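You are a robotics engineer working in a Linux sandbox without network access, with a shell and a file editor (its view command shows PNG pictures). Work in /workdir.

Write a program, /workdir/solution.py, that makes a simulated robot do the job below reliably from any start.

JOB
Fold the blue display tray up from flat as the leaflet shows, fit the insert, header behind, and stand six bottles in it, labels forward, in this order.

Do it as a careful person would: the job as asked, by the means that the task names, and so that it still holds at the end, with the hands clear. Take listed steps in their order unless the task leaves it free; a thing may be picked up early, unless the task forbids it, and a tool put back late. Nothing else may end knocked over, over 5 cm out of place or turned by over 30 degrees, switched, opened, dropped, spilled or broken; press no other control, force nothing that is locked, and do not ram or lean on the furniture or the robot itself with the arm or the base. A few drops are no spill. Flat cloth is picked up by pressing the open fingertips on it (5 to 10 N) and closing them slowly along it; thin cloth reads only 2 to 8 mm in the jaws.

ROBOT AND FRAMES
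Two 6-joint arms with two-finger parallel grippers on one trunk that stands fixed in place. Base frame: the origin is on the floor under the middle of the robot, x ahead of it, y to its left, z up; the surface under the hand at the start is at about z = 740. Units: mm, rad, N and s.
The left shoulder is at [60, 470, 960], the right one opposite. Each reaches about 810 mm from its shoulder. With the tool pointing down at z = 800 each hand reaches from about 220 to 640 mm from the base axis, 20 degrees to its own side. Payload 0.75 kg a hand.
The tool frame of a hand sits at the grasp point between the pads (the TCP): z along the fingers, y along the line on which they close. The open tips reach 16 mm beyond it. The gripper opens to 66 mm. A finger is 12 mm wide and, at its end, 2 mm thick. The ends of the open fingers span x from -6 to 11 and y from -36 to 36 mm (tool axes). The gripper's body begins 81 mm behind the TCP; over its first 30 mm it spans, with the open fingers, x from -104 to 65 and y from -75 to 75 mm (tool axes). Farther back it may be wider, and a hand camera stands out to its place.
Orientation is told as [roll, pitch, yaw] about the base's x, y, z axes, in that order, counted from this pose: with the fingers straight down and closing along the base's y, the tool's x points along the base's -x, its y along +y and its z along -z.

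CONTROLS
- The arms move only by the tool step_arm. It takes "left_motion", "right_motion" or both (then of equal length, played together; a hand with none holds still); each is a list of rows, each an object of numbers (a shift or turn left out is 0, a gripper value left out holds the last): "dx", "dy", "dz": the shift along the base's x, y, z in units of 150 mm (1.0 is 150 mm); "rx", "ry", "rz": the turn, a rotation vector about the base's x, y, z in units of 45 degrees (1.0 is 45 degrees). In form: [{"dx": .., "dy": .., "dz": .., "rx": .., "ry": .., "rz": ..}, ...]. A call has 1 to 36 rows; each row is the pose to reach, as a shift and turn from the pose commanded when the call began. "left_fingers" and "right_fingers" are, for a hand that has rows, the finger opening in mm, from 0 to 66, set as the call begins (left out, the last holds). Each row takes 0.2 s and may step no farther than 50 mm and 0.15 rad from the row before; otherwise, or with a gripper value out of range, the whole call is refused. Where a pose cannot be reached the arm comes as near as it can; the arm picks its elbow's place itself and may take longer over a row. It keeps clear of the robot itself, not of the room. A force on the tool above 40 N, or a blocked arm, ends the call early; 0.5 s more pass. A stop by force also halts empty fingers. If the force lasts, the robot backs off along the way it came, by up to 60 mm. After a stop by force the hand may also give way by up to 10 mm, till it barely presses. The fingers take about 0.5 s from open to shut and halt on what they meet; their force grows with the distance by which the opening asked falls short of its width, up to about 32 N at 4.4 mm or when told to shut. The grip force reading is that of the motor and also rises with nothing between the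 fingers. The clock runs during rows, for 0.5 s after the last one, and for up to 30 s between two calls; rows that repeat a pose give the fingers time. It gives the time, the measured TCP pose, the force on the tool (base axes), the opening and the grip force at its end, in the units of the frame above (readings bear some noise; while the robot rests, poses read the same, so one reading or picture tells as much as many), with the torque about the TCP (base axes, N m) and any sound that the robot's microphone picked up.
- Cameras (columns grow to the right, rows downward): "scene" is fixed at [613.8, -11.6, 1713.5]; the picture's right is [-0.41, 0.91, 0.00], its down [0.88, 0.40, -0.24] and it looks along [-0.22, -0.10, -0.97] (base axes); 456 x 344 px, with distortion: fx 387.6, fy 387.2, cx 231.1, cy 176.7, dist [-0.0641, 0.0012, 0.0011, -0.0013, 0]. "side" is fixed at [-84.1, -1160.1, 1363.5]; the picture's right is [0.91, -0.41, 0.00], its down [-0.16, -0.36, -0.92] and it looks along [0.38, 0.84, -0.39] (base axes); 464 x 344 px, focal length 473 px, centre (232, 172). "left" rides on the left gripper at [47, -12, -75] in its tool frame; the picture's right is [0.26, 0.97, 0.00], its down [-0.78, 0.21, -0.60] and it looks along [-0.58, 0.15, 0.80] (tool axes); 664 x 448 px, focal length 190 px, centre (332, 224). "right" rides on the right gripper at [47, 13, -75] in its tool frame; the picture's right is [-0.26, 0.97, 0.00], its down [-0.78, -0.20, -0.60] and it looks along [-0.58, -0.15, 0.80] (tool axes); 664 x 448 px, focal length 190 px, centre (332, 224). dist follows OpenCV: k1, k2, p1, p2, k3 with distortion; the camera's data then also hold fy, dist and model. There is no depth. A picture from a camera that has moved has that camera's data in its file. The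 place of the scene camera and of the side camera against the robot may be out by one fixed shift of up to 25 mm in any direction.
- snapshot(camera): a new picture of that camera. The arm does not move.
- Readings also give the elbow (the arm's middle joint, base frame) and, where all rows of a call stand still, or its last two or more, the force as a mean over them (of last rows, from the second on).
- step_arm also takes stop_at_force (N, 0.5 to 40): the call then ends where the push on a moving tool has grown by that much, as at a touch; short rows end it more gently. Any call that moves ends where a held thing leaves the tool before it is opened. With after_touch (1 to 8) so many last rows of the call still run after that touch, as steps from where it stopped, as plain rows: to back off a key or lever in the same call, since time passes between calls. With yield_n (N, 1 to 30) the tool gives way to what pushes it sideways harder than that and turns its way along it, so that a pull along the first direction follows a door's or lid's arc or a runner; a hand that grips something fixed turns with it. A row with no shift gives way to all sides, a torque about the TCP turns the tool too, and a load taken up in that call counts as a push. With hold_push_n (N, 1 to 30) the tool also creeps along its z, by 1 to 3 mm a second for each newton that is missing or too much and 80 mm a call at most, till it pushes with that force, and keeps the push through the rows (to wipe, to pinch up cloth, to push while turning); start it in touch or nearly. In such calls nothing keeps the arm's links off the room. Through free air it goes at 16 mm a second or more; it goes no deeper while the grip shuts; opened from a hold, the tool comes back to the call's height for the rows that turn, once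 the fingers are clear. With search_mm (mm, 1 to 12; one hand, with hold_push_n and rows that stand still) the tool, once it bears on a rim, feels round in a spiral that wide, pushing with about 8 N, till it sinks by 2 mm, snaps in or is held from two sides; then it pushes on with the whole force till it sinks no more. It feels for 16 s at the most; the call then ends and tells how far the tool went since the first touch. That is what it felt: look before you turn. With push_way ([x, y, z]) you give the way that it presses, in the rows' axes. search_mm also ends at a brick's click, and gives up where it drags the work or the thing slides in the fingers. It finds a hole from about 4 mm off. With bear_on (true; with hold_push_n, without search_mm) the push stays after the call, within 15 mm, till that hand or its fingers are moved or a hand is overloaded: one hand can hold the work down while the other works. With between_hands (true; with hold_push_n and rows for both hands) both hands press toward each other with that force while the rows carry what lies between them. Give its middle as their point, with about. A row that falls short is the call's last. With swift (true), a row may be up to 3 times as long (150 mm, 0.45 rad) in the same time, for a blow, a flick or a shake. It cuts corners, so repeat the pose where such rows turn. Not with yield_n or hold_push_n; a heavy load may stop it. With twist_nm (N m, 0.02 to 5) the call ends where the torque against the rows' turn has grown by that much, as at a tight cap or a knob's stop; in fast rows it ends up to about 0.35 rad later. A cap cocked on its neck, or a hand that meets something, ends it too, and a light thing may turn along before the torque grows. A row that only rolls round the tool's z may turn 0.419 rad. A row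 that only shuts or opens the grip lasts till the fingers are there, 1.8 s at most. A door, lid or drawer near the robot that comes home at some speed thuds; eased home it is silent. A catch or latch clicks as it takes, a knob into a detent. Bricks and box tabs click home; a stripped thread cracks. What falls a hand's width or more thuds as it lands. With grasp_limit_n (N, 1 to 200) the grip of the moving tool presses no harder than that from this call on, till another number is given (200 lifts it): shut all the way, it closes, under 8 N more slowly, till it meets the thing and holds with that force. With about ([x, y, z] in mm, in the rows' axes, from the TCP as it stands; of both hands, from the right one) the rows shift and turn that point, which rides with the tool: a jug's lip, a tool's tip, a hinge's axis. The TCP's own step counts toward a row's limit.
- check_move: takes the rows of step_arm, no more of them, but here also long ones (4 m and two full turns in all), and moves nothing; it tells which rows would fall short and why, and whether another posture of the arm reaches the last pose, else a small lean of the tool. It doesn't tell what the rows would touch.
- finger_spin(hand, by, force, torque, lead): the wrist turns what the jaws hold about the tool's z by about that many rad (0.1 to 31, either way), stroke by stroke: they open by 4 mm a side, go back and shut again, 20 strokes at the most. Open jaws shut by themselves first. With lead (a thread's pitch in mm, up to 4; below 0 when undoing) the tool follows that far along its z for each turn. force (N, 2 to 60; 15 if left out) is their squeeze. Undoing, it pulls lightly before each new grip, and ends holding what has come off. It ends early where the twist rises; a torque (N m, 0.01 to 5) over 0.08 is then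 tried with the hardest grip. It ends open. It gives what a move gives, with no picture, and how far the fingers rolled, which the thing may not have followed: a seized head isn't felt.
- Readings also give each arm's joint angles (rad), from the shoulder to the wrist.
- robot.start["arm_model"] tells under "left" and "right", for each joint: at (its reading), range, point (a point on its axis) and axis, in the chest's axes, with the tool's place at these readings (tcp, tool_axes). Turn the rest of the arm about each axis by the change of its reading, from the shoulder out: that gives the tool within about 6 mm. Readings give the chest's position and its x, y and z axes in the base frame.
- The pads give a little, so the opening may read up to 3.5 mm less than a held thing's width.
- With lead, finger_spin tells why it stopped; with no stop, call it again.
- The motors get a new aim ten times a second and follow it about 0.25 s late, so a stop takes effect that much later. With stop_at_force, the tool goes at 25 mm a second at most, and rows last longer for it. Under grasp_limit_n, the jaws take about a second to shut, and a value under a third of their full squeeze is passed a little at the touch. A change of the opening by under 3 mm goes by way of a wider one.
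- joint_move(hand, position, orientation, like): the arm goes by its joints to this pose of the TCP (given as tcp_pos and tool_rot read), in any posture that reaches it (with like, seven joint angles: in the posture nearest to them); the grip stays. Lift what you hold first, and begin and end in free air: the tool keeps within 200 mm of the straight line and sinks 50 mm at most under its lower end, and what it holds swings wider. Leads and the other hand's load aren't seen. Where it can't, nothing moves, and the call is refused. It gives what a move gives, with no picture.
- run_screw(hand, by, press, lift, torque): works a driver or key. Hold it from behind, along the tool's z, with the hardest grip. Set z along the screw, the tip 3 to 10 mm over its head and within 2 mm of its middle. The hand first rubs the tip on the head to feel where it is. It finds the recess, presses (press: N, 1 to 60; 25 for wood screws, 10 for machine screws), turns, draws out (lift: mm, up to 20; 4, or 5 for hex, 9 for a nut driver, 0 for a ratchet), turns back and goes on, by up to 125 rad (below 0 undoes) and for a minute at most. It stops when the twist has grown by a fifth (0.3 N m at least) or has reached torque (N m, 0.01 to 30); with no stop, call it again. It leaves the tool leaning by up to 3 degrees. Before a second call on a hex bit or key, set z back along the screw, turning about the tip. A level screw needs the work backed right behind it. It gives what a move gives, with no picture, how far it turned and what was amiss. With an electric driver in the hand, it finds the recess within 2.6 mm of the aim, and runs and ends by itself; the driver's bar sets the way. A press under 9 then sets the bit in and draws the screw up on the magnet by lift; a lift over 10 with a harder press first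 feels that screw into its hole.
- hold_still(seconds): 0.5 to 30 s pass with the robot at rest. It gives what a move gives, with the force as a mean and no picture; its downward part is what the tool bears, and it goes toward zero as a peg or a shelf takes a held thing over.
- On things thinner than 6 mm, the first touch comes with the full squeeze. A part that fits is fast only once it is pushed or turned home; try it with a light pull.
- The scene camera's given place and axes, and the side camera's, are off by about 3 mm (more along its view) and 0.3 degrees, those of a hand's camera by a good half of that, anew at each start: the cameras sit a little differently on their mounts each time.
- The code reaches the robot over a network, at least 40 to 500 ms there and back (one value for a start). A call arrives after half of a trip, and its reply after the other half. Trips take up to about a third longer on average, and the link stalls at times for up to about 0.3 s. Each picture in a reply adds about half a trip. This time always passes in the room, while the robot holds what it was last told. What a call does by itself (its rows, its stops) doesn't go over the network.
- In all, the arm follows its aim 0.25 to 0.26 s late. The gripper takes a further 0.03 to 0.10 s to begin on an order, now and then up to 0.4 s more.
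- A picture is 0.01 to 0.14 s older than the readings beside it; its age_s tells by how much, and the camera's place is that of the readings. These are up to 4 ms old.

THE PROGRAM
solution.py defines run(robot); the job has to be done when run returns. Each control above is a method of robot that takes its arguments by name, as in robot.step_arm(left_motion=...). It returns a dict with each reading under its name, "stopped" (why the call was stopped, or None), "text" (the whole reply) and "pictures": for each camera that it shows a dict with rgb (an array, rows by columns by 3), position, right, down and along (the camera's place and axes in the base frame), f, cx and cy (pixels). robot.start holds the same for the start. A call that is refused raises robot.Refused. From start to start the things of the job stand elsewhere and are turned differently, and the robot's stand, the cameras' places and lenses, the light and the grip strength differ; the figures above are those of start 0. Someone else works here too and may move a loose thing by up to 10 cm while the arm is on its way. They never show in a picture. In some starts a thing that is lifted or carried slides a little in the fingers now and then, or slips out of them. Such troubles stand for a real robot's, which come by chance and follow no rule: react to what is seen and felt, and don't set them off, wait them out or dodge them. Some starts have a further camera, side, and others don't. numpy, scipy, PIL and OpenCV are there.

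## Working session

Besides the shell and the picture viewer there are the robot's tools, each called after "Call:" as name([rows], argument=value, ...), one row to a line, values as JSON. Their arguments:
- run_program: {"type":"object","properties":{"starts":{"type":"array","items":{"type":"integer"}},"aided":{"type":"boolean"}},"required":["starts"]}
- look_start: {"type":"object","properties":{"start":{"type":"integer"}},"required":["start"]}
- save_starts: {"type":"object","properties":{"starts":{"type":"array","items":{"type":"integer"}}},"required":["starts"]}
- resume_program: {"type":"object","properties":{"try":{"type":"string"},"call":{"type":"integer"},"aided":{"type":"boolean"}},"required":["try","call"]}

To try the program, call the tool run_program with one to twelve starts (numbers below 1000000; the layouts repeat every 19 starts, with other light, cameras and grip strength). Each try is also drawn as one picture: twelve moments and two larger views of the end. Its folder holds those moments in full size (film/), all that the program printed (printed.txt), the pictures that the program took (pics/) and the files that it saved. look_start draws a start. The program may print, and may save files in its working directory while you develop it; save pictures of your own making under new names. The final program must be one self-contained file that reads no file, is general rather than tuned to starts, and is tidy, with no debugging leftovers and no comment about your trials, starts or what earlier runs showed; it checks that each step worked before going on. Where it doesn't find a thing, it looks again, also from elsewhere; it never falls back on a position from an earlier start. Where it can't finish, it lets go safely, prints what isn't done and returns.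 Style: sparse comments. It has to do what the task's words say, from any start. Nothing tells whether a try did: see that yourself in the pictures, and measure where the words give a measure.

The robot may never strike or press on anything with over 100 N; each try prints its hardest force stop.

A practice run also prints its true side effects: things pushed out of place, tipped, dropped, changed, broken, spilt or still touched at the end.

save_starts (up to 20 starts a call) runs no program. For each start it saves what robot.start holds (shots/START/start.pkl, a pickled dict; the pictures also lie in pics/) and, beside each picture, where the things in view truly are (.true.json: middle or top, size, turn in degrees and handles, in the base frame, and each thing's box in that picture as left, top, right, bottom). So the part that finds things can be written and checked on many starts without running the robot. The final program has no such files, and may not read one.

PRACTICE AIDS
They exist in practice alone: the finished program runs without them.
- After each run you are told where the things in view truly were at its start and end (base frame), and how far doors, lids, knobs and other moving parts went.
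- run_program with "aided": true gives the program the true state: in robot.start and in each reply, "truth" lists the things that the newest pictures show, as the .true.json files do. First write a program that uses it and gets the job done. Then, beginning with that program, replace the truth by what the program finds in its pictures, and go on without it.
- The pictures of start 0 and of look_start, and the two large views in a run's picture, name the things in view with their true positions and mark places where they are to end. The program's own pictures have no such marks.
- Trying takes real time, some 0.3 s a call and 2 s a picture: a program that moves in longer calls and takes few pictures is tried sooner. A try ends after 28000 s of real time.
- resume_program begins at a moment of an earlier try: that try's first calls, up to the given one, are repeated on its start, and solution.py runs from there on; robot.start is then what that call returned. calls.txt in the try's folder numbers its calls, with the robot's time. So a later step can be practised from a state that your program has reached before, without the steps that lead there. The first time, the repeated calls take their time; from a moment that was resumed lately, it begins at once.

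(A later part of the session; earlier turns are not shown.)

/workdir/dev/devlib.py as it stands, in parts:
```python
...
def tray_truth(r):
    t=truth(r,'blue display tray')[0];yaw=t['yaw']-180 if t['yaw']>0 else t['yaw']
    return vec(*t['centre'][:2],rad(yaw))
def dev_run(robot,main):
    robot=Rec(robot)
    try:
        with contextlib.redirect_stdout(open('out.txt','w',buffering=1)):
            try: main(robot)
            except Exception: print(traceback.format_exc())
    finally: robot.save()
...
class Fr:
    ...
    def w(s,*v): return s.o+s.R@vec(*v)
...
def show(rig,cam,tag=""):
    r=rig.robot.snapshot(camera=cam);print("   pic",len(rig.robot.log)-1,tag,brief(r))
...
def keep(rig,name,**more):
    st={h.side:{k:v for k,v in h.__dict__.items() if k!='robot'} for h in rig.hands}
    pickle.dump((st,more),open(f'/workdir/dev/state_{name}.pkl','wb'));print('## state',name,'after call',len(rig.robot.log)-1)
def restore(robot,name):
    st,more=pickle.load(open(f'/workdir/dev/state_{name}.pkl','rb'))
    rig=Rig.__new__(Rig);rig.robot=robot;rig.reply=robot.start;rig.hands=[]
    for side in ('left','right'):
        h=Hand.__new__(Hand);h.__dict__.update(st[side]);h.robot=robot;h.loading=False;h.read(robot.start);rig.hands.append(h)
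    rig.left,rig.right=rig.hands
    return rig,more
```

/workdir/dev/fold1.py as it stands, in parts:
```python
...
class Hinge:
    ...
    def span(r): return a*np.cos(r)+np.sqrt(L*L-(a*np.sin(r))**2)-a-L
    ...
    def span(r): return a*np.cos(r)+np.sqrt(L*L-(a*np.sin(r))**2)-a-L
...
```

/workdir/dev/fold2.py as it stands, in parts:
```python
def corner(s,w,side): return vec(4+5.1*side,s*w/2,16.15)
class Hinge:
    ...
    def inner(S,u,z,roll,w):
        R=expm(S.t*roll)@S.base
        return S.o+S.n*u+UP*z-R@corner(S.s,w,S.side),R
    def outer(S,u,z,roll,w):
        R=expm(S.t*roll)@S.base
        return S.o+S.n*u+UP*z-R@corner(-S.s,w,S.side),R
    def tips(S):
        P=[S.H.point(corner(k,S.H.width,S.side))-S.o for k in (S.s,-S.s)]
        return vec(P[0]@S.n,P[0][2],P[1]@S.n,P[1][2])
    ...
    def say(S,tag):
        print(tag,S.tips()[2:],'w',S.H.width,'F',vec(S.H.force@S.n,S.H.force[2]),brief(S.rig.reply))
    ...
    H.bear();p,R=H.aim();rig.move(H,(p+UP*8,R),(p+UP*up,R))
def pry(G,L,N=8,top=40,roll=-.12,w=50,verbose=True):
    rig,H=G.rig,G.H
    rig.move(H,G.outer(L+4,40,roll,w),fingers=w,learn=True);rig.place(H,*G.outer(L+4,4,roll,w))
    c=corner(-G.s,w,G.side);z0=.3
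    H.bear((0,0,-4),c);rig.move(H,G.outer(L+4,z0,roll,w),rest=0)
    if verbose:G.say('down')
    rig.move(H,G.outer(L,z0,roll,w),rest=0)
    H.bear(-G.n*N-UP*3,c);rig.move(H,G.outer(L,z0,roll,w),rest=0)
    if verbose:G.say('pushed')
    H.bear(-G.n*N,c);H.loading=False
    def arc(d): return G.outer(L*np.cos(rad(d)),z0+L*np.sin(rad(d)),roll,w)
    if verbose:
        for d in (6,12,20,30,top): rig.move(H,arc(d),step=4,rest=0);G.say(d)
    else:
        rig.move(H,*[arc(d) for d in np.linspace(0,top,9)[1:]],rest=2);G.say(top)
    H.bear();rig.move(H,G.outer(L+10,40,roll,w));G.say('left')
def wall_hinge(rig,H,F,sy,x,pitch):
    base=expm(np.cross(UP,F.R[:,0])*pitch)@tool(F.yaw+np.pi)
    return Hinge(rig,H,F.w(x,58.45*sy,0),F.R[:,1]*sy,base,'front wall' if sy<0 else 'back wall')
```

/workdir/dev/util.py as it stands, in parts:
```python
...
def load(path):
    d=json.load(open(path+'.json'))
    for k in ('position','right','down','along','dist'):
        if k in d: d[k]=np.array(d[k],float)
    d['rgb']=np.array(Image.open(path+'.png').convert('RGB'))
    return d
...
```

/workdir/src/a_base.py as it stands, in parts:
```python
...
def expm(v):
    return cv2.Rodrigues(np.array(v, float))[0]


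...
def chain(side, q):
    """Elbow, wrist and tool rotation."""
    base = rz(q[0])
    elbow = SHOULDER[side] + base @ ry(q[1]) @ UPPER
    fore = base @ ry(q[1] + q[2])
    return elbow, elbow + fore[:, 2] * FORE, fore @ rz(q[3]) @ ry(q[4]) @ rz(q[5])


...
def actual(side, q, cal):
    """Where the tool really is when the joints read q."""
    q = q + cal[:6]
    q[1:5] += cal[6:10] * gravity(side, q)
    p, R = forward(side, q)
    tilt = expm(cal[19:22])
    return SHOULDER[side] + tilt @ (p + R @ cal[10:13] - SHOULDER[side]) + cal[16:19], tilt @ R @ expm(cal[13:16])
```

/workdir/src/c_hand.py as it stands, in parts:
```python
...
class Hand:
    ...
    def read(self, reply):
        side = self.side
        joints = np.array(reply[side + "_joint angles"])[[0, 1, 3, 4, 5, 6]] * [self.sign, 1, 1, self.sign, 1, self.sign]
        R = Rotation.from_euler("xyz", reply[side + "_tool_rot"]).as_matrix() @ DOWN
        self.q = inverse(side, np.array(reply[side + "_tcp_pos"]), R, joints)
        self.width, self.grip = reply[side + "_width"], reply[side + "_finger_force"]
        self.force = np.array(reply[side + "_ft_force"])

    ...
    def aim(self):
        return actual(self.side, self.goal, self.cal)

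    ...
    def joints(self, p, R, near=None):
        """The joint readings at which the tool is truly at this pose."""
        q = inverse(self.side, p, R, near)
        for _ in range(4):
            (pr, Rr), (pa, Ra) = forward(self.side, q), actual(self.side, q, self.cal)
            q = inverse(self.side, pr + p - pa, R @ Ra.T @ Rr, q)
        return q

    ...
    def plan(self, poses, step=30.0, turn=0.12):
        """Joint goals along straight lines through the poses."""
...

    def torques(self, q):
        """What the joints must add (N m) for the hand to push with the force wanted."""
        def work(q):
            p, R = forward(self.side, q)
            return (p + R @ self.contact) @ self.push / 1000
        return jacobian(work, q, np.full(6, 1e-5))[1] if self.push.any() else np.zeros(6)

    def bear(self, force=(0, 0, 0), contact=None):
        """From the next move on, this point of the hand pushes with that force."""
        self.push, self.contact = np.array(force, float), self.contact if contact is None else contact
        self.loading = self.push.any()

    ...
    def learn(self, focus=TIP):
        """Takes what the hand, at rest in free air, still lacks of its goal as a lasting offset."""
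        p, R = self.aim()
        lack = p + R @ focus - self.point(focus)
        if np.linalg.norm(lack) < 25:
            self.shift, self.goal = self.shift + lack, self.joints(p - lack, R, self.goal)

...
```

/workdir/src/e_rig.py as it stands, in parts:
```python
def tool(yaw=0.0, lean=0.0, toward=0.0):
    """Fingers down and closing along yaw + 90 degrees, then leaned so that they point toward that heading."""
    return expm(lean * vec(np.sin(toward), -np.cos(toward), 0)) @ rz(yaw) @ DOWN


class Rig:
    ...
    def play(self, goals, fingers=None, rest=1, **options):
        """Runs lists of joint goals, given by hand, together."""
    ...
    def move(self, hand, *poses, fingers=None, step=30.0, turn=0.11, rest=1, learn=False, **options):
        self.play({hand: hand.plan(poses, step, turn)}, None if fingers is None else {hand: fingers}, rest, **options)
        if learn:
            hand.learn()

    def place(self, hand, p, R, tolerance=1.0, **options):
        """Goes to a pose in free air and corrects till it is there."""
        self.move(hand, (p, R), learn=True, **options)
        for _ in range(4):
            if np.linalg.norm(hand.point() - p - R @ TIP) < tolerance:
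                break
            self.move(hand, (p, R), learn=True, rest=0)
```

```bash
cd /workdir; python3 - <<'E'
s=open('dev/fold2.py').read()
s=s[:s.index('def pry(')]
s+='''def wall_hinge(rig,H,F,sy,x,pitch):
    base=expm(np.cross(UP,F.R[:,0])*pitch*H.sign)@tool(F.yaw+np.pi*(H.sign>0))
    return Hinge(rig,H,F.w(x*H.sign,58.45*sy,0),F.R[:,1]*sy,base,'front wall' if sy<0 else 'back wall')
def pry(rig,F,sy,lean=.45,L=47.55):
    A=wall_hinge(rig,rig.left,F,sy,70,.4);B=wall_hinge(rig,rig.right,F,sy,70,.4);a=66-L-2.5;wb=30
    at=lambda roll,z=1.8: A.inner(-a,z,roll,66)
    bt=lambda u,z: B.outer(u,z,-lean,wb)
    rig.play({A.H:A.H.plan([at(-.028,70),at(-.028,15)]),B.H:B.H.plan([bt(L+5,70),bt(L+5,15)])},{A.H:66,B.H:wb},grasp_limit_n=200)
    A.H.learn();B.H.learn()
    rig.place(A.H,*at(-.028,5));rig.place(B.H,*bt(L+5,5))
    cb=corner(-B.s,wb+4.8,B.side);z0=2.4*np.sin(lean)
    rig.move(B.H,bt(L+4,z0),rest=0);B.H.bear((0,0,-3),cb);rig.move(B.H,bt(L+4,z0),rest=0);B.say('B down')
    rig.move(A.H,at(-.028),rest=0);A.H.bear((0,0,-16),corner(A.s,66,A.side));rig.move(A.H,at(-.028),rest=0);A.say('A down')
    rig.move(A.H,A.inner(-a,1.8,-.028,64),fingers=56,grasp_limit_n=9,rest=4);w=A.H.width;A.say('A shut');za=A.tips()[3]
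    rig.move(A.H,A.inner(-a,1.8,.035,w),turn=.04,rest=0);A.say('A up')
    rig.move(B.H,bt(L-3,z0),rest=0,step=4);B.say('B in')
    B.H.bear(-B.n*4,cb);rig.move(B.H,bt(L-3,z0),rest=0);B.say('B push')
    rig.move(A.H,A.inner(-a,1.8,.035,66),fingers=66,grasp_limit_n=200,rest=0);A.say('A open')
    def arc(r,d): return bt(r*np.cos(rad(d)),z0+r*np.sin(rad(d)))
    for r,d in ((44,8),(42,16),(39,28),(35,45),(33,65)):
        rig.move(B.H,arc(r,d),step=5,rest=0);B.say(d)
    B.H.bear();rig.move(B.H,arc(35,45),bt(L+10,15),bt(L+10,70));B.say('B off')
    A.H.bear();rig.move(A.H,at(.035,6),at(.035,80));A.say('A off')
'''
open('dev/fold2.py','w').write(s)
E
cat > solution.py <<'E'
exec(open('/workdir/dev/devlib.py').read());exec(open('/workdir/dev/fold2.py').read())
def run(robot): dev_run(robot,main)
def main(robot):
    rig,m=restore(robot,'a');Lh,H=rig.hands;F=Fr(m['pose'])
    rig.move(H,(vec(400,-250,900),tool(np.pi/2)))
    rig.move(Lh,(vec(400,150,900),tool(-np.pi/2)))
    for sy in (1,-1):
        pry(rig,F,sy,.45 if sy>0 else .35);show(rig,'left')
    keep(rig,'d')
E
```

```text
(no output)
```

Call:
resume_program(try="019_start3", call=11, aided=true)

```text
start 3: the program ran to its end; ended at 21 s after 2 calls; force stops 0; side effects: none; picture: runs/029_start3/film.png
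truly, at the start (base frame, mm): blue display tray middle [487.0, -71.0, 741.0], turned -87.0 degrees; white display insert middle [516.0, -433.0, 802.0], turned 2.0 degrees; syrup bottle middle [324.0, 217.0, 788.0], turned -32.0 degrees; syrup bottle middle [388.0, 225.0, 788.0], turned -173.0 degrees; syrup bottle middle [580.0, 168.0, 788.0], turned -96.0 degrees; syrup bottle middle [357.0, 319.0, 788.0], turned 163.0 degrees; syrup bottle middle [515.0, 201.0, 788.0], turned -149.0 degrees; syrup bottle middle [532.0, 288.0, 788.0], turned 38.0 degrees; blue display tray front wall middle [404.0, -74.0, 741.0], turned to -0.0 degrees (shut 90.0, open 0.0); blue display tray left front ear middle [401.0, 39.0, 741.0], turned to -0.0 degrees (shut 90.0, open 0.0); blue display tray right front ear middle [411.0, -188.0, 741.0], turned to 0.0 degrees (shut 90.0, open 0.0); blue display tray left inner wall middle [479.0, 95.0, 741.0], turned to -0.0 degrees (shut 90.0, open 0.0); blue display tray left outer wall middle [481.0, 44.0, 741.0], turned to 0.0 degrees (shut 90.0, open 0.0); blue display tray left wall top middle [480.0, 70.0, 741.0], turned to -0.0 degrees (shut 90.0, open 0.0); blue display tray right outer wall middle [492.0, -185.0, 741.0], turned to 0.0 degrees (shut 90.0, open 0.0); blue display tray right wall top middle [493.0, -211.0, 741.0], turned to -0.0 degrees (shut 90.0, open 0.0)
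truly, at the end (base frame, mm): blue display tray middle [404.0, -94.0, 741.0], turned -92.0 degrees; white display insert middle [516.0, -433.0, 802.0], turned 2.0 degrees; syrup bottle middle [324.0, 217.0, 788.0], turned -32.0 degrees; syrup bottle middle [388.0, 225.0, 788.0], turned -173.0 degrees; syrup bottle middle [580.0, 168.0, 788.0], turned -96.0 degrees; syrup bottle middle [357.0, 319.0, 788.0], turned 163.0 degrees; syrup bottle middle [515.0, 201.0, 788.0], turned -149.0 degrees; syrup bottle middle [532.0, 288.0, 788.0], turned 38.0 degrees; blue display tray right inner wall middle [400.0, -260.0, 741.0], turned to 0.0 degrees (shut 90.0, open 0.0); blue display tray right wall top middle [400.0, -234.0, 741.0], turned to 0.0 degrees (shut 90.0, open 0.0); blue display tray right outer wall middle [401.0, -209.0, 741.0], turned to 0.1 degrees (shut 90.0, open 0.0); blue display tray left inner wall middle [409.0, 71.0, 741.0], turned to -0.1 degrees (shut 90.0, open 0.0); blue display tray right front ear middle [321.0, -206.0, 741.0], turned to 0.0 degrees (shut 90.0, open 0.0); blue display tray right back ear middle [482.0, -210.0, 741.0], turned to 0.0 degrees (shut 90.0, open 0.0); blue display tray left wall top middle [408.0, 46.0, 741.0], turned to -0.1 degrees (shut 90.0, open 0.0); blue display tray left outer wall middle [407.0, 20.0, 741.0], turned to 0.2 degrees (shut 90.0, open 0.0)
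truly, parts that move: blue display tray front wall turns from 90 (shut) to 0 (open) degrees: -0 at the start, -0 to 0.5 on the way, 0.5 at the end; blue display tray left front ear turns from 90 (shut) to 0 (open) degrees: -0 at the start, -0 to -0 on the way, -0 at the end; blue display tray right front ear turns from 90 (shut) to 0 (open) degrees: 0 at the start, 0 to 0 on the way, 0 at the end; blue display tray left inner wall turns from 90 (shut) to 0 (open) degrees: -0 at the start, -0.1 to -0 on the way, -0.1 at the end; blue display tray left outer wall turns from 90 (shut) to 0 (open) degrees: 0 at the start, 0 to 0.2 on the way, 0.2 at the end; blue display tray left wall top turns from 90 (shut) to 0 (open) degrees: -0 at the start, -0.1 to -0 on the way, -0.1 at the end; blue display tray right outer wall turns from 90 (shut) to 0 (open) degrees: 0 at the start, 0 to 0.1 on the way, 0.1 at the end; blue display tray right wall top turns from 90 (shut) to 0 (open) degrees: -0 at the start, -0 to -0 on the way, 0 at the end
```

```bash
cd /workdir; ./o
```

```text
== /workdir/runs/029_start3
Traceback (most recent call last):
  File "<string>", line 28, in dev_run
  File "solution.py", line 8, in main
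    pry(rig,F,sy,.45 if sy>0 else .35);show(rig,'left')
    ~~~^^^^^^^^^^^^^^^^^^^^^^^^^^^^^^^
  File "<string>", line 36, in pry
  File "<string>", line 307, in plan
<run_path>.Failed: the left arm cannot reach [483. -24. 772.]
```

```bash
cd /workdir; cat >> dev/devlib.py <<'E'
def hand_boxes(w):
    B=[((-24,-77,-100),(24,77,-77)),((-120,-26,-142),(-40,26,-97)),((25,-25,-93),(66,25,-72)),((-42,-35,-200),(35,35,-100))]
    for s in (1,-1):
        for z0,z1,x0,x1,t in ((4,16,-4,11,7),(-10,4,-10,14,13),(-30,-10,-17,18,21),(-77,-30,-27,28,26)):
            y=sorted((s*w/2,s*(w/2+t)));B.append(((x0,y[0],z0),(x1,y[1],z1)))
    return np.array(B,float)
def hand_gap(a,wa,b,wb):
    g=np.stack(np.meshgrid(*[np.linspace(0,1,5)]*3),-1).reshape(-1,3);best=1e9
    for (p,R),w,(p2,R2),w2 in ((a,wa,b,wb),(b,wb,a,wa)):
        B=hand_boxes(w);P=(B[:,None,0]+(B[:,None,1]-B[:,None,0])*g).reshape(-1,3);P=(P@R.T+p-p2)@R2;C=hand_boxes(w2)
        best=min(best,np.linalg.norm(np.maximum(np.maximum(C[:,None,0]-P,P-C[:,None,1]),0),axis=-1).min())
    return best
class Dry:
    Refused=Exception
    def __init__(s,run,call): 
        L=pickle.load(open(glob.glob(f'/workdir/runs/{run}*')[0]+'/log.pkl','rb'));s.start=s.last=L[call][2];s.log=[0];s.dry=True
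    def snapshot(s,camera): return s.start
def dry(main,run='029',call=0):
    global keep,show
    keep=show=lambda *a,**k:None;stat=dict(gap=1e9,wx=1e9,q=1e9)
    def play(rig,goals,fingers=None,rest=1,**o):
        for h,w in (fingers or {}).items(): h.width=w
        for k in range(max(map(len,goals.values()))):
            for h,g in goals.items():
                h.q=h.goal=g[min(k,len(g)-1)];wr=chain(h.side,h.q)[1];m=min((h.q-Q_LOW).min(),(Q_HIGH-h.q).min())
                where=[(f.name,f.lineno) for f in traceback.extract_stack()[3:-2]]
                if wr[0]<stat['wx']: stat['wx']=wr[0];stat['wxat']=(h.side,wr,where)
                if m<stat['q']: stat['q']=m;stat['qat']=(h.side,np.round(h.q,2).tolist(),where)
            d=hand_gap(rig.left.pose(),rig.left.width,rig.right.pose(),rig.right.width)
            if d<stat['gap']: stat['gap']=d;stat['gapat']=where
        return rig.reply
    Rig.play=play
    with contextlib.redirect_stdout(open('/dev/null','w')): main(Dry(run,call))
    for k in stat: print(k,stat[k])
E
cat > dry <<'E'
#!/usr/bin/env python3
import sys
exec(open('/workdir/solution.py').read());dry(main,*sys.argv[1:2])
E
chmod +x dry
cat >> dev/fold2.py <<'E'
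def drag(rig,H,pose,goal):
    for k in range(3):
        F,G=Fr(pose),Fr(goal);R=lambda F:tool(F.yaw+np.pi/2);at=lambda F,z:(F.w(0,0,z)-R(F)@TIP,R(F))
        rig.move(H,at(F,80),fingers=66,learn=True);pose=tray_truth(rig.robot.snapshot(camera=H.side));F=Fr(pose)
        if np.linalg.norm((pose-goal)*[1,1,200])<5: break
        rig.move(H,at(F,8),learn=True);rig.move(H,at(F,1.8),rest=0);H.bear((0,0,-12),TIP);rig.move(H,at(F,1.8),rest=0)
        rig.move(H,at(G,1.8),step=10);H.bear();rig.move(H,at(G,10));pose=goal
    return pose
E
cat > solution.py <<'E'
exec(open('/workdir/dev/devlib.py').read());exec(open('/workdir/dev/fold2.py').read())
def run(robot): dev_run(robot,main)
def main(robot):
    rig,m=restore(robot,'a');Lh,H=rig.hands;goal=vec(390,-45,-np.pi/2)
    pose=drag(rig,H,m['pose'],goal) if not hasattr(robot,'dry') or callable(robot.dry) else goal
    rig.move(H,(vec(400,-200,900),tool(np.pi/2)))
    rig.move(Lh,(vec(400,100,900),tool(-np.pi/2)));keep(rig,'b',pose=pose);F=Fr(pose)
    for sy in (1,-1):
        pry(rig,F,sy,.45 if sy>0 else .35);show(rig,'left')
    keep(rig,'d',pose=pose)
E
sed -i 's/if not hasattr(robot,.dry.) or callable(robot.dry) else goal/if not isinstance(robot,Dry) else goal/' solution.py; ./dry
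```

```text
gap 0.0
wx 219.7880223869719
q 0.004038834482258835
wxat ('right', array([ 219.8, -190.7, 1004.4]), [('pry', 50)])
qat ('right', [0.49, 1.19, 0.64, 0.54, 1.55, -1.03], [('pry', 50)])
gapat []
```

```bash
cd /workdir; sed -i 's/extract_stack()\[3:-2\]/extract_stack()[2:-1] if f.name!="move"/' dev/devlib.py
sed -i 's/(400,-200,900)/(400,-230,900)/; s/(400,100,900)/(400,150,900)/; s/.45 if sy>0 else .35/.35/' solution.py; ./dry
```

```text
gap 0.0
wx 219.7880223869719
q 0.11699990742104882
wxat ('right', array([ 219.8, -190.7, 1004.4]), [('main', 9), ('pry', 50)])
qat ('right', [0.51, 1.07, 0.89, 0.51, 1.33, -1.12], [('main', 9), ('pry', 40)])
gapat [('main', 9), ('pry', 36)]
```

```bash
cd /workdir; sed -i 's/@tool(F.yaw+np.pi\*(H.sign>0))/@tool(F.yaw)/; s/F,sy,70,.4)/F,sy,68,.35)/g' dev/fold2.py
sed -i 's/(400,-230,900),tool(np.pi\/2)/(400,-230,900),tool(-np.pi\/2)/' solution.py; ./dry
```

```text
Traceback (most recent call last):
  File "/workdir/./dry", line 3, in <module>
    exec(open('/workdir/solution.py').read());dry(main,*sys.argv[1:2])
                                              ~~~^^^^^^^^^^^^^^^^^^^^^
  File "<string>", line 123, in dry
  File "<string>", line 6, in main
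  File "<string>", line 476, in move
  File "<string>", line 307, in plan
Failed: the right arm cannot reach [ 397. -201.  871.]
```

```bash
cd /workdir; python3 - <<'E'
s=open('src/c_hand.py').read()
s=s.replace('''    def torques(''','''    def swing(self, p, R):
        """Poses along a straight line on which the wrist turns the way round that its joints allow."""
        p0, turn = self.aim()[0], self.joints(p, R) - self.goal
        n = int(abs(turn[3:]).max() / 0.8) + 1
        return [(p0 + (p - p0) * k / n, actual(self.side, self.goal + turn * k / n, self.cal)[1]) for k in range(1, n + 1)]

    def torques(''')
open('src/c_hand.py','w').write(s)
E
sed -i 's/rig.move(H,(vec(400,-230,900),tool(-np.pi\/2)))/rig.move(H,*H.swing(vec(400,-230,900),tool(-np.pi\/2)))/; s/rig.move(Lh,(vec(400,150,900),tool(-np.pi\/2)))/rig.move(Lh,*Lh.swing(vec(400,150,900),tool(-np.pi\/2)))/' solution.py; ./dry
```

```text
Traceback (most recent call last):
  File "/workdir/./dry", line 3, in <module>
    exec(open('/workdir/solution.py').read());dry(main,*sys.argv[1:2])
                                              ~~~^^^^^^^^^^^^^^^^^^^^^
  File "<string>", line 123, in dry
  File "<string>", line 9, in main
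  File "<string>", line 36, in pry
  File "<string>", line 307, in plan
Failed: the right arm cannot reach [ 288. -118.  830.]
```

```bash
cd /workdir; sed -i 's/\*H.sign)@tool(F.yaw)/*H.sign)@tool(F.yaw+np.pi)/' dev/fold2.py
sed -i 's/tool(-np.pi\/2)/tool(np.pi\/2)/; s/show(rig,.left.)/show(rig,"right")/' solution.py; ./dry
```

```text
gap 36.83647598836542
wx 218.63541830332443
q 0.08559534500884403
wxat ('right', array([ 218.6, -178.5, 1007.6]), [('main', 9), ('pry', 50)])
qat ('right', [0.52, 1.1, 0.77, 0.46, 1.43, -1.06], [('main', 9), ('pry', 50)])
gapat [('main', 9), ('pry', 36)]
```

Call:
resume_program(try="019_start3", call=11, aided=true)

```text
start 3: the program ran to its end; ended at 102 s after 76 calls; force stops 0; side effects: none; picture: runs/030_start3/film.png
truly, at the start (base frame, mm): blue display tray middle [487.0, -71.0, 741.0], turned -87.0 degrees; white display insert middle [516.0, -433.0, 802.0], turned 2.0 degrees; syrup bottle middle [324.0, 217.0, 788.0], turned -32.0 degrees; syrup bottle middle [388.0, 225.0, 788.0], turned -173.0 degrees; syrup bottle middle [580.0, 168.0, 788.0], turned -96.0 degrees; syrup bottle middle [357.0, 319.0, 788.0], turned 163.0 degrees; syrup bottle middle [515.0, 201.0, 788.0], turned -149.0 degrees; syrup bottle middle [532.0, 288.0, 788.0], turned 38.0 degrees; blue display tray front wall middle [404.0, -74.0, 741.0], turned to -0.0 degrees (shut 90.0, open 0.0); blue display tray left front ear middle [401.0, 39.0, 741.0], turned to -0.0 degrees (shut 90.0, open 0.0); blue display tray right front ear middle [411.0, -188.0, 741.0], turned to 0.0 degrees (shut 90.0, open 0.0); blue display tray left inner wall middle [479.0, 95.0, 741.0], turned to -0.0 degrees (shut 90.0, open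 0.0); blue display tray left outer wall middle [481.0, 44.0, 741.0], turned to 0.0 degrees (shut 90.0, open 0.0); blue display tray left wall top middle [480.0, 70.0, 741.0], turned to -0.0 degrees (shut 90.0, open 0.0); blue display tray right outer wall middle [492.0, -185.0, 741.0], turned to 0.0 degrees (shut 90.0, open 0.0); blue display tray right wall top middle [493.0, -211.0, 741.0], turned to -0.0 degrees (shut 90.0, open 0.0)
truly, at the end (base frame, mm): blue display tray middle [387.0, -48.0, 741.0], turned -89.0 degrees; white display insert middle [516.0, -433.0, 802.0], turned 2.0 degrees; syrup bottle middle [324.0, 217.0, 788.0], turned -32.0 degrees; syrup bottle middle [388.0, 225.0, 788.0], turned -173.0 degrees; syrup bottle middle [580.0, 168.0, 788.0], turned -96.0 degrees; syrup bottle middle [357.0, 319.0, 788.0], turned 163.0 degrees; syrup bottle middle [515.0, 201.0, 788.0], turned -149.0 degrees; syrup bottle middle [532.0, 288.0, 788.0], turned 38.0 degrees; blue display tray left front ear middle [305.0, 65.0, 742.0], turned to 0.5 degrees (shut 90.0, open 0.0); blue display tray right front ear middle [309.0, -163.0, 742.0], turned to 0.3 degrees (shut 90.0, open 0.0); blue display tray front wall middle [305.0, -49.0, 741.0], turned to 1.0 degrees (shut 90.0, open 0.0); blue display tray left outer wall middle [386.0, 66.0, 741.0], turned to 0.2 degrees (shut 90.0, open 0.0); blue display tray left wall top middle [386.0, 92.0, 741.0], turned to -0.1 degrees (shut 90.0, open 0.0); blue display tray right outer wall middle [389.0, -162.0, 741.0], turned to 0.2 degrees (shut 90.0, open 0.0); blue display tray left inner wall middle [385.0, 118.0, 741.0], turned to -0.1 degrees (shut 90.0, open 0.0); blue display tray right wall top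 middle [389.0, -188.0, 741.0], turned to -0.0 degrees (shut 90.0, open 0.0)
truly, parts that move: blue display tray front wall turns from 90 (shut) to 0 (open) degrees: -0 at the start, -0 to 5.1 on the way, 1 at the end; blue display tray left front ear turns from 90 (shut) to 0 (open) degrees: -0 at the start, -0 to 0.6 on the way, 0.5 at the end; blue display tray right front ear turns from 90 (shut) to 0 (open) degrees: 0 at the start, 0 to 0.3 on the way, 0.3 at the end; blue display tray left inner wall turns from 90 (shut) to 0 (open) degrees: -0 at the start, -0.1 to -0 on the way, -0.1 at the end; blue display tray left outer wall turns from 90 (shut) to 0 (open) degrees: 0 at the start, 0 to 0.3 on the way, 0.2 at the end; blue display tray left wall top turns from 90 (shut) to 0 (open) degrees: -0 at the start, -0.1 to -0 on the way, -0.1 at the end; blue display tray right outer wall turns from 90 (shut) to 0 (open) degrees: 0 at the start, 0 to 0.4 on the way, 0.2 at the end; blue display tray right wall top turns from 90 (shut) to 0 (open) degrees: -0 at the start, -0 to -0 on the way, -0 at the end
```

```bash
cd /workdir; ./o
```

```text
== /workdir/runs/030_start3
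## state b after call 23
B down [53.9  1.4] w 29.8 F [5.6 6.6]  @[395.0, -54.0, 741.0] -91.0 t0
A down [49.2  1.9] w 65.9 F [ 2.1 19.5]  @[395.0, -54.0, 741.0] -91.0 t0
A shut [45.6  2.1] w 56.9 F [ 2.2 11.4]  @[392.0, -53.0, 741.0] -91.0 t0
A up [43.   4.5] w 55.7 F [7.8 9.6]  @[391.0, -52.0, 741.0] -91.0 t0
B in [49.9  1.4] w 30.2 F [8.5 1.5]  @[391.0, -52.0, 741.0] -91.0 t0
B push [50.   1.4] w 30.5 F [9.2 5.1]  @[391.0, -52.0, 741.0] -91.0 t0
A open [49.   4.3] w 65.7 F [-4.6 20.2]  @[388.0, -52.0, 741.0] -91.0 t0
8 [41.5  3.4] w 30.2 F [ 8.1 -2.3]  @[387.0, -52.0, 741.0] -91.0 t0
16 [37.   8.3] w 30.2 F [ 6.8 -3. ]  @[387.0, -52.0, 741.0] -91.0 t0
28 [31.  13.4] w 30.2 F [ 6.8 -2. ]  @[387.0, -52.0, 741.0] -91.0 t0
45 [21.4 20.4] w 30.2 F [ 6.8 -1.4]  @[387.0, -52.0, 741.0] -91.0 t0
65 [10.  25.3] w 30.2 F [ 5.2 -1.9]  @[387.0, -52.0, 741.0] -91.0 t0
B off [57.  70.7] w 30.2 F [ 1.6 -2.3]  @[387.0, -52.0, 741.0] -91.0 t0
A off [49.1 79.7] w 65.5 F [ 0.5 -1.5]  @[387.0, -51.0, 741.0] -91.0 t0
   pic 49   @[387.0, -51.0, 741.0] -91.0 t0
B down [52.4  0.5] w 30.2 F [2.5 4.9]  @[387.0, -51.0, 741.0] -91.0 t0
A down [49.4  1.1] w 65.4 F [-0.5 19.5]  @[387.0, -51.0, 741.0] -91.0 t0
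A shut [49.3  0.8] w 63.9 F [ 5.6 21.2]  @[385.0, -51.0, 741.0] -91.0 t0
A up [49.2  4.5] w 63.6 F [ 3.9 18.8] fw=5 @[385.0, -51.0, 741.0] -91.0 t0
B in [52.1  0.4] w 30.4 F [10.3 15.5] fw=5 @[385.0, -51.0, 741.0] -91.0 t0
B push [47.6  1.8] w 30.6 F [ 4.2 -1.5] fw=5 @[387.0, -51.0, 741.0] -90.0 t0
A open [51.   4.4] w 66.5 F [-1.9 12.6] fw=4 @[389.0, -50.0, 741.0] -89.0 t0
8 [40.6  9.8] w 30.0 F [-0.3 -1.6] fw=1 @[389.0, -49.0, 741.0] -89.0 t0
16 [37.9 14.6] w 30.0 F [-0.4 -1.8] fw=1 @[389.0, -49.0, 741.0] -89.0 t0
28 [33.1 20. ] w 30.0 F [ 1.1 -1.9] fw=1 @[389.0, -49.0, 741.0] -89.0 t0
45 [22.2 27.1] w 30.0 F [ 0.7 -1.3] fw=1 @[389.0, -49.0, 741.0] -89.0 t0
65 [11.4 32.8] w 30.0 F [ 0.2 -3.7] fw=1 @[389.0, -49.0, 741.0] -89.0 t0
B off [57.3 72.2] w 30.0 F [-0.6 -2.7] fw=1 @[389.0, -49.0, 741.0] -89.0 t0
A off [51.9 84.7] w 66.5 F [-0.9 -3.5] fw=1 @[387.0, -48.0, 741.0] -89.0 t0
   pic 76  fw=1 @[387.0, -48.0, 741.0] -89.0 t0
## state d after call 76
```

```bash
cd /workdir; python3 - <<'E'
s=open('dev/fold2.py').read()
a=s.index('def pry(');b=s.index('def drag(')
s=s[:a]+'''def span(a,L,r): return a*np.cos(r)+np.sqrt(L*L-(a*np.sin(r))**2)
def pry(rig,F,sy,L=47.55,top=.6):
    A=wall_hinge(rig,rig.left,F,sy,62,.3);B=wall_hinge(rig,rig.right,F,sy,62,.3);a=14;r0=-.028
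    def at(G,roll,w,z=1.8): return G.inner(-a,z+2.4*max(np.sin(roll),0),roll,w)
    def both(*zs,**o): rig.play({G.H:G.H.plan([at(G,r0,66,z) for z in zs]) for G in (A,B)},{A.H:66,B.H:66},grasp_limit_n=200,**o)
    both(70,15)
    for k in range(4):
        A.H.learn();B.H.learn();both(5)
        if max(np.linalg.norm(G.tips()[:2]-(-a,5)) for G in (A,B))<1: break
    both(1.8,rest=0)
    for G in (A,B): G.H.bear((0,0,-14),corner(G.s,66,G.side))
    both(1.8,rest=0);A.say('A down');B.say('B down')
    rig.move(A.H,at(A,r0,a+L),fingers=a+L-8,grasp_limit_n=9,rest=4);w=A.H.width;A.say('A shut')
    rig.move(A.H,at(A,.035,w),turn=.04,rest=0);A.say('A up')
    rig.move(B.H,at(B,r0,a+L),fingers=a+L-12,grasp_limit_n=9,rest=4);wb=B.H.width;B.say('B shut')
    A.H.bear();rig.move(A.H,at(A,.035,w,2.5),rest=0);rig.move(A.H,at(A,.035,66,3),at(A,.035,66,3),at(A,0,66,70),fingers=66,grasp_limit_n=200,rest=0);A.say('A off')
    for rs in ((.1,.2,.3),(.4,.5,top)):
        rig.move(B.H,*[at(B,r,wb+span(a,L,r)-a-L) for r in rs],turn=.05,fingers=wb-12);B.say(rs[-1])
    w=B.H.width;B.H.bear();rig.move(B.H,at(B,top,w,3),rest=5);rig.move(B.H,at(B,top,66,9),at(B,top,66,40),at(B,0,66,70),fingers=66,grasp_limit_n=200,rest=0);B.say('B off')
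'''+s[b:]
open('dev/fold2.py','w').write(s)
E
cat > solution.py <<'E'
exec(open('/workdir/dev/devlib.py').read());exec(open('/workdir/dev/fold2.py').read())
def run(robot): dev_run(robot,main)
def main(robot):
    rig,m=restore(robot,'b');Lh,H=rig.hands
    for sy in (1,-1):
        F=Fr(vec(395,-54,rad(-91)) if isinstance(robot,Dry) else tray_truth(robot.snapshot(camera='scene')))
        pry(rig,F,sy);show(rig,"right")
    keep(rig,'d')
E
./dry 030 23; grep -n "" runs/030_start3/calls.txt | sed -n '30,38p' | cut -c1-120
```

```text
gap 0.0
wx 310.9184328735292
q 0.07828718493209985
wxat ('right', array([ 310.9, -170.2,  948.7]), [('main', 7), ('pry', 41), ('both', 36)])
qat ('left', [-0.76, 1.11, 0.77, -0.29, 1.07, -2.24], [('main', 7), ('pry', 43), ('both', 36)])
gapat [('main', 7), ('pry', 47)]
30:30 36.1 s step_arm
31:31 37.3 s step_arm
32:32 38.3 s step_arm
33:33 42.1 s step_arm
34:34 45.9 s step_arm
35:35 48.3 s step_arm
36:36 49.3 s step_arm
37:37 50.1 s step_arm
38:38 50.9 s step_arm
```

```bash
cd /workdir; python3 - <<'E'
s=open('dev/fold2.py').read()
s=s.replace("at(A,0,66,70),fingers=66,grasp_limit_n=200,rest=0);A.say","(at(A,0,66,70)[0]-F.R[:,0]*50,at(A,0,66,70)[1]),fingers=66,grasp_limit_n=200,rest=0);A.say")
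open('dev/fold2.py','w').write(s)
E
./dry 030 23
```

```text
gap 16.840565591154288
wx 310.9184328735292
q 0.07828718493209985
wxat ('right', array([ 310.9, -170.2,  948.7]), [('main', 7), ('pry', 41), ('both', 36)])
qat ('left', [-0.76, 1.11, 0.77, -0.29, 1.07, -2.24], [('main', 7), ('pry', 43), ('both', 36)])
gapat [('main', 7), ('pry', 47)]
```

Call:
resume_program(try="030_start3", call=34, aided=true)

```text
start 3: the program ran to its end; ended at 96 s after 36 calls; force stops 0; side effects: none; picture: runs/031_start3/film.png
truly, at the start (base frame, mm): blue display tray middle [487.0, -71.0, 741.0], turned -87.0 degrees; white display insert middle [516.0, -433.0, 802.0], turned 2.0 degrees; syrup bottle middle [324.0, 217.0, 788.0], turned -32.0 degrees; syrup bottle middle [388.0, 225.0, 788.0], turned -173.0 degrees; syrup bottle middle [580.0, 168.0, 788.0], turned -96.0 degrees; syrup bottle middle [357.0, 319.0, 788.0], turned 163.0 degrees; syrup bottle middle [515.0, 201.0, 788.0], turned -149.0 degrees; syrup bottle middle [532.0, 288.0, 788.0], turned 38.0 degrees; blue display tray front wall middle [404.0, -74.0, 741.0], turned to -0.0 degrees (shut 90.0, open 0.0); blue display tray left front ear middle [401.0, 39.0, 741.0], turned to -0.0 degrees (shut 90.0, open 0.0); blue display tray right front ear middle [411.0, -188.0, 741.0], turned to 0.0 degrees (shut 90.0, open 0.0); blue display tray left inner wall middle [479.0, 95.0, 741.0], turned to -0.0 degrees (shut 90.0, open 0.0); blue display tray left outer wall middle [481.0, 44.0, 741.0], turned to 0.0 degrees (shut 90.0, open 0.0); blue display tray left wall top middle [480.0, 70.0, 741.0], turned to -0.0 degrees (shut 90.0, open 0.0); blue display tray right outer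 wall middle [492.0, -185.0, 741.0], turned to 0.0 degrees (shut 90.0, open 0.0); blue display tray right wall top middle [493.0, -211.0, 741.0], turned to -0.0 degrees (shut 90.0, open 0.0)
truly, at the end (base frame, mm): blue display tray middle [388.0, -53.0, 741.0], turned -92.0 degrees; white display insert middle [516.0, -433.0, 802.0], turned 2.0 degrees; syrup bottle middle [324.0, 217.0, 788.0], turned -32.0 degrees; syrup bottle middle [388.0, 225.0, 788.0], turned -173.0 degrees; syrup bottle middle [580.0, 168.0, 788.0], turned -96.0 degrees; syrup bottle middle [357.0, 319.0, 788.0], turned 163.0 degrees; syrup bottle middle [515.0, 201.0, 788.0], turned -149.0 degrees; syrup bottle middle [532.0, 288.0, 788.0], turned 38.0 degrees; blue display tray left front ear middle [311.0, 63.0, 741.0], turned to 0.4 degrees (shut 90.0, open 0.0); blue display tray right front ear middle [303.0, -165.0, 741.0], turned to 0.1 degrees (shut 90.0, open 0.0); blue display tray front wall middle [306.0, -51.0, 741.0], turned to 0.2 degrees (shut 90.0, open 0.0); blue display tray left outer wall middle [391.0, 61.0, 741.0], turned to 0.2 degrees (shut 90.0, open 0.0); blue display tray left wall top middle [392.0, 87.0, 741.0], turned to -0.1 degrees (shut 90.0, open 0.0); blue display tray left inner wall middle [393.0, 112.0, 741.0], turned to -0.1 degrees (shut 90.0, open 0.0); blue display tray right outer wall middle [384.0, -168.0, 741.0], turned to 0.3 degrees (shut 90.0, open 0.0); blue display tray right wall top middle [383.0, -194.0, 741.0], turned to 0.0 degrees (shut 90.0, open 0.0)
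truly, parts that move: blue display tray front wall turns from 90 (shut) to 0 (open) degrees: -0 at the start, -0 to 5 on the way, 0.2 at the end; blue display tray left front ear turns from 90 (shut) to 0 (open) degrees: -0 at the start, -0 to 0.6 on the way, 0.4 at the end; blue display tray right front ear turns from 90 (shut) to 0 (open) degrees: 0 at the start, 0 to 0.1 on the way, 0.1 at the end; blue display tray left inner wall turns from 90 (shut) to 0 (open) degrees: -0 at the start, -0.1 to -0 on the way, -0.1 at the end; blue display tray left outer wall turns from 90 (shut) to 0 (open) degrees: 0 at the start, 0 to 0.3 on the way, 0.2 at the end; blue display tray left wall top turns from 90 (shut) to 0 (open) degrees: -0 at the start, -0.1 to -0 on the way, -0.1 at the end; blue display tray right outer wall turns from 90 (shut) to 0 (open) degrees: 0 at the start, 0 to 0.3 on the way, 0.3 at the end; blue display tray right wall top turns from 90 (shut) to 0 (open) degrees: -0 at the start, -0 to -0 on the way, 0 at the end
```

```bash
cd /workdir; ./o
```

```text
== /workdir/runs/031_start3
A down [52.4  0.5] w 66.1 F [-2.1 16.3]  @[399.0, -54.0, 741.0] -91.0 t0
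B down [53.3  0.2] w 66.0 F [-1.3 17.1]  @[399.0, -54.0, 741.0] -91.0 t0
A shut [47.7  0.9] w 60.1 F [ 5.8 11. ] bw=1 @[399.0, -54.0, 741.0] -91.0 t0
A up [47.3  4.3] w 60.0 F [7.2 7.6] bw=5 @[399.0, -54.0, 741.0] -91.0 t0
B shut [48.3  0.7] w 60.2 F [1.3 9.6] rbe=1 bw=5 @[399.0, -54.0, 741.0] -91.0 t0
A off [50.6 70. ] w 65.9 F [ 4.7 -1.4] rbe=1 bw=5 @[397.0, -55.0, 741.0] -90.0 t0
0.3 [40.7 18.4] w 51.1 F [ 3.6 10. ] rbe=1 bw=25 @[394.0, -55.0, 741.0] -91.0 t0
0.6 [29.8 29.7] w 47.3 F [5.2 6.7] rbe=1 bw=9 @[391.0, -56.0, 741.0] -91.0 t0
B off [53.1 67.8] w 66.1 F [-4.7  1.8] rbe=1 bw=9 @[386.0, -55.0, 741.0] -92.0 t0
   pic 18  rbe=1 bw=9 @[386.0, -55.0, 741.0] -92.0 t0
A down [52.2  0.5] w 65.9 F [-0.8 17.6]  @[386.0, -55.0, 741.0] -92.0 t0
B down [49.8 -0.2] w 65.7 F [-1.  22.3]  @[386.0, -55.0, 741.0] -92.0 t0
A shut [47.5  0.5] w 59.5 F [ 3. 17.]  @[385.0, -54.0, 741.0] -91.0 t0
A up [47.1  4.2] w 58.8 F [ 4.1 18.2] fw=5 @[385.0, -54.0, 741.0] -91.0 t0
B shut [49.2 -0.2] w 64.4 F [ 3.8 21.1] fw=5 @[385.0, -54.0, 741.0] -92.0 t0
A off [48.7 68.8] w 65.8 F [-2.  -1.9] fw=1 @[385.0, -55.0, 741.0] -92.0 t0
0.3 [37.7 17.6] w 52.4 F [ 0.8 13.4]  @[384.0, -55.0, 741.0] -92.0 t0
0.6 [30.5 32.8] w 51.7 F [ 0.3 11.1]  @[384.0, -55.0, 741.0] -92.0 t0
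B off [51.4 69.8] w 65.8 F [-3.4 -2.1]  @[388.0, -53.0, 741.0] -92.0 t0
   pic 36   @[388.0, -53.0, 741.0] -92.0 t0
## state d after call 36
```

```bash
cd /workdir; python3 - <<'E'
s=open('dev/fold2.py').read()
a=s.index('def pry(');b=s.index('def drag(')
s=s[:a]+'''def pry(rig,F,sy,L=47.55,top=.6,grip=18):
    A=wall_hinge(rig,rig.left,F,sy,62,.3);B=wall_hinge(rig,rig.right,F,sy,62,.3);a=15;r0={A:-.026,B:0.}
    def at(G,roll,w,z=1.8): return G.inner(-a,z+2.4*max(np.sin(roll),0),roll,w)
    def both(*zs,**o): rig.play({G.H:G.H.plan([at(G,r0[G],66,z) for z in zs]) for G in (A,B)},{A.H:66,B.H:66},grasp_limit_n=200,**o)
    both(70,15)
    for k in range(4):
        A.H.learn();B.H.learn();both(5)
        if max(np.linalg.norm(G.tips()[:2]-(-a,5)) for G in (A,B))<1: break
    both(1.8,rest=0)
    for G,f in ((A,14),(B,22)): G.H.bear((0,0,-f),corner(G.s,66,G.side))
    both(1.8,rest=0);A.say('A down');B.say('B down')
    rig.move(A.H,at(A,r0[A],a+L),fingers=a+L-8,grasp_limit_n=10,rest=4);w=A.H.width;A.say('A shut')
    rig.move(A.H,at(A,.045,w),turn=.04,rest=0);A.say('A up')
    rig.move(B.H,at(B,r0[B],a+L),fingers=a+L-12,grasp_limit_n=grip,rest=3);wb=B.H.width;B.say('B shut')
    rig.move(A.H,at(A,.045,66),fingers=66,grasp_limit_n=200,rest=0);A.say('A open')
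    for rs in ((.1,.2,.3),(.4,.5,top)):
        rig.move(B.H,*[at(B,r,wb+span(a,L,r)-a-L) for r in rs],turn=.11,fingers=wb-18,rest=0);B.say(rs[-1])
    show(rig,'right')
    w=B.H.width;B.H.bear();rig.move(B.H,at(B,top,w,3),rest=5);B.say('eased');rig.move(B.H,at(B,top,66,9),at(B,top,66,40),at(B,0,66,70),fingers=66,grasp_limit_n=200,rest=0);B.say('B off')
    A.H.bear();rig.move(A.H,at(A,0,66,8),at(A,0,66,70));A.say('A off')
'''+s[b:]
open('dev/fold2.py','w').write(s)
E
sed -i 's/pry(rig,F,sy);show(rig,"right")/pry(rig,F,sy)/' solution.py; ./dry 030 23
```

```text
gap 19.345906712563604
wx 314.2558532870291
q 0.08430063648941766
wxat ('left', array([314.3,  71.1, 946.6]), [('main', 7), ('pry', 41), ('both', 36)])
qat ('left', [-0.77, 1.11, 0.78, -0.29, 1.06, -2.24], [('main', 7), ('pry', 41), ('both', 36)])
gapat [('main', 7), ('pry', 47)]
```

Call:
resume_program(try="030_start3", call=34, aided=true)

```text
start 3: the program ran to its end; ended at 88 s after 33 calls; force stops 0; side effects: none; picture: runs/032_start3/film.png
truly, at the start (base frame, mm): blue display tray middle [487.0, -71.0, 741.0], turned -87.0 degrees; white display insert middle [516.0, -433.0, 802.0], turned 2.0 degrees; syrup bottle middle [324.0, 217.0, 788.0], turned -32.0 degrees; syrup bottle middle [388.0, 225.0, 788.0], turned -173.0 degrees; syrup bottle middle [580.0, 168.0, 788.0], turned -96.0 degrees; syrup bottle middle [357.0, 319.0, 788.0], turned 163.0 degrees; syrup bottle middle [515.0, 201.0, 788.0], turned -149.0 degrees; syrup bottle middle [532.0, 288.0, 788.0], turned 38.0 degrees; blue display tray front wall middle [404.0, -74.0, 741.0], turned to -0.0 degrees (shut 90.0, open 0.0); blue display tray left front ear middle [401.0, 39.0, 741.0], turned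 to -0.0 degrees (shut 90.0, open 0.0); blue display tray right front ear middle [411.0, -188.0, 741.0], turned to 0.0 degrees (shut 90.0, open 0.0); blue display tray left inner wall middle [479.0, 95.0, 741.0], turned to -0.0 degrees (shut 90.0, open 0.0); blue display tray left outer wall middle [481.0, 44.0, 741.0], turned to 0.0 degrees (shut 90.0, open 0.0); blue display tray left wall top middle [480.0, 70.0, 741.0], turned to -0.0 degrees (shut 90.0, open 0.0); blue display tray right outer wall middle [492.0, -185.0, 741.0], turned to 0.0 degrees (shut 90.0, open 0.0); blue display tray right wall top middle [493.0, -211.0, 741.0], turned to -0.0 degrees (shut 90.0, open 0.0)
truly, at the end (base frame, mm): blue display tray middle [400.0, -50.0, 741.0], turned -88.0 degrees; white display insert middle [516.0, -433.0, 802.0], turned 2.0 degrees; syrup bottle middle [324.0, 217.0, 788.0], turned -32.0 degrees; syrup bottle middle [388.0, 225.0, 788.0], turned -173.0 degrees; syrup bottle middle [580.0, 168.0, 788.0], turned -96.0 degrees; syrup bottle middle [357.0, 319.0, 788.0], turned 163.0 degrees; syrup bottle middle [515.0, 201.0, 788.0], turned -149.0 degrees; syrup bottle middle [532.0, 288.0, 788.0], turned 38.0 degrees; blue display tray left front ear middle [317.0, 62.0, 748.0], turned to 0.5 degrees (shut 90.0, open 0.0); blue display tray front wall middle [319.0, -52.0, 748.0], turned to 16.8 degrees (shut 90.0, open 0.0); blue display tray right front ear middle [323.0, -166.0, 747.0], turned to 0.0 degrees (shut 90.0, open 0.0); blue display tray left outer wall middle [397.0, 64.0, 741.0], turned to 0.2 degrees (shut 90.0, open 0.0); blue display tray right outer wall middle [403.0, -164.0, 741.0], turned to 0.3 degrees (shut 90.0, open 0.0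); blue display tray left wall top middle [396.0, 90.0, 741.0], turned to -0.1 degrees (shut 90.0, open 0.0); blue display tray right wall top middle [404.0, -190.0, 741.0], turned to -0.0 degrees (shut 90.0, open 0.0); blue display tray left inner wall middle [395.0, 116.0, 741.0], turned to -0.1 degrees (shut 90.0, open 0.0)
truly, parts that move: blue display tray front wall turns from 90 (shut) to 0 (open) degrees: -0 at the start, -0 to 42.3 on the way, 16.8 at the end; blue display tray left front ear turns from 90 (shut) to 0 (open) degrees: -0 at the start, -0 to 0.5 on the way, 0.5 at the end; blue display tray right front ear turns from 90 (shut) to 0 (open) degrees: 0 at the start, 0 to 0 on the way, 0 at the end; blue display tray left inner wall turns from 90 (shut) to 0 (open) degrees: -0 at the start, -0.1 to -0 on the way, -0.1 at the end; blue display tray left outer wall turns from 90 (shut) to 0 (open) degrees: 0 at the start, 0 to 0.6 on the way, 0.2 at the end; blue display tray left wall top turns from 90 (shut) to 0 (open) degrees: -0 at the start, -0.1 to -0 on the way, -0.1 at the end; blue display tray right outer wall turns from 90 (shut) to 0 (open) degrees: 0 at the start, 0 to 0.3 on the way, 0.3 at the end; blue display tray right wall top turns from 90 (shut) to 0 (open) degrees: -0 at the start, -0 to -0 on the way, -0 at the end
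```

```bash
cd /workdir; ./o; ./sheet -m right -c 2 -s 1
```

```text
== /workdir/runs/032_start3
A down [52.9  0.5] w 66.0 F [ 4.5 15.7]  @[398.0, -54.0, 741.0] -91.0 t0
B down [51.3  1.7] w 66.0 F [-0.3 23.2]  @[398.0, -54.0, 741.0] -91.0 t0
A shut [46.4  0.6] w 58.4 F [ 4.2 10.1] bw=1 @[398.0, -54.0, 741.0] -91.0 t0
A up [44.2  4.9] w 54.4 F [6.1 8.1] bw=1 @[398.0, -54.0, 741.0] -90.0 t0
B shut [47.6  2.6] w 57.4 F [ 4.8 13.7] bw=2 @[398.0, -54.0, 741.0] -90.0 t0
A open [51.4  4.9] w 65.8 F [-4.  14.4] lbe=1 bw=2 low=1 @[397.0, -54.0, 741.0] -90.0 t0
0.3 [31.3 13.3] w 38.3 F [ 4.5 12.7] rbe=1 lbe=1 bw=1 low=1 @[397.0, -54.0, 741.0] -90.0 t0
0.6 [23.9 24. ] w 37.6 F [7.  8.5] lbe=1 rbe=1 bw=1 low=1 @[396.0, -54.0, 741.0] -91.0 t0
   pic 15  lbe=1 rbe=1 bw=1 low=1 @[396.0, -54.0, 741.0] -91.0 t0
eased [19.4 25.7] w 38.7 F [ 2.9 -2.8] lbe=1 bw=1 rbe=1 low=1 @[396.0, -54.0, 741.0] -91.0 t0
B off [51.1 68.5] w 66.0 F [-5.   0.3] lbe=1 bw=1 rbe=1 @[395.0, -53.0, 741.0] -91.0 t0
A off [52.9 70.4] w 65.7 F [ 0.6 -2.7] rbe=1 lbe=1 bw=1 @[395.0, -53.0, 741.0] -91.0 t0
A down [50.8  0.3] w 65.7 F [ 0.5 20.2]  @[395.0, -53.0, 741.0] -91.0 t0
B down [50.9  1.5] w 65.9 F [ 1.9 25.5]  @[395.0, -53.0, 741.0] -91.0 t0
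A shut [45.1  0.4] w 59.7 F [ 5.2 20.7]  @[395.0, -53.0, 741.0] -91.0 t0
A up [45.   4.6] w 59.5 F [ 4.8 20. ] fw=6 @[395.0, -53.0, 741.0] -91.0 t0
B shut [44.2  1.5] w 59.2 F [ 4.8 22.7] fw=6 @[395.0, -54.0, 741.0] -91.0 t0
A open [50.6  5.4] w 65.4 F [-1.2 11. ] fw=6 @[395.0, -54.0, 741.0] -91.0 t0
0.3 [41.  18.3] w 52.4 F [ 4.8 23.9] fw=27 @[395.0, -54.0, 741.0] -91.0 t0
0.6 [35.2 29.2] w 44.8 F [ 5.7 24.1] fw=42 @[395.0, -54.0, 741.0] -91.0 t0
   pic 30  fw=42 @[395.0, -54.0, 741.0] -91.0 t0
eased [20.  29.6] w 41.1 F [1.1 0.8] fw=17 @[399.0, -51.0, 741.0] -89.0 t0
B off [51.6 69.1] w 66.2 F [-2.6 -1.2] fw=17 @[400.0, -50.0, 741.0] -88.0 t0
A off [50.6 71.8] w 65.4 F [-0.5 -2.3] fw=17 @[400.0, -50.0, 741.0] -88.0 t0
## state d after call 33
```

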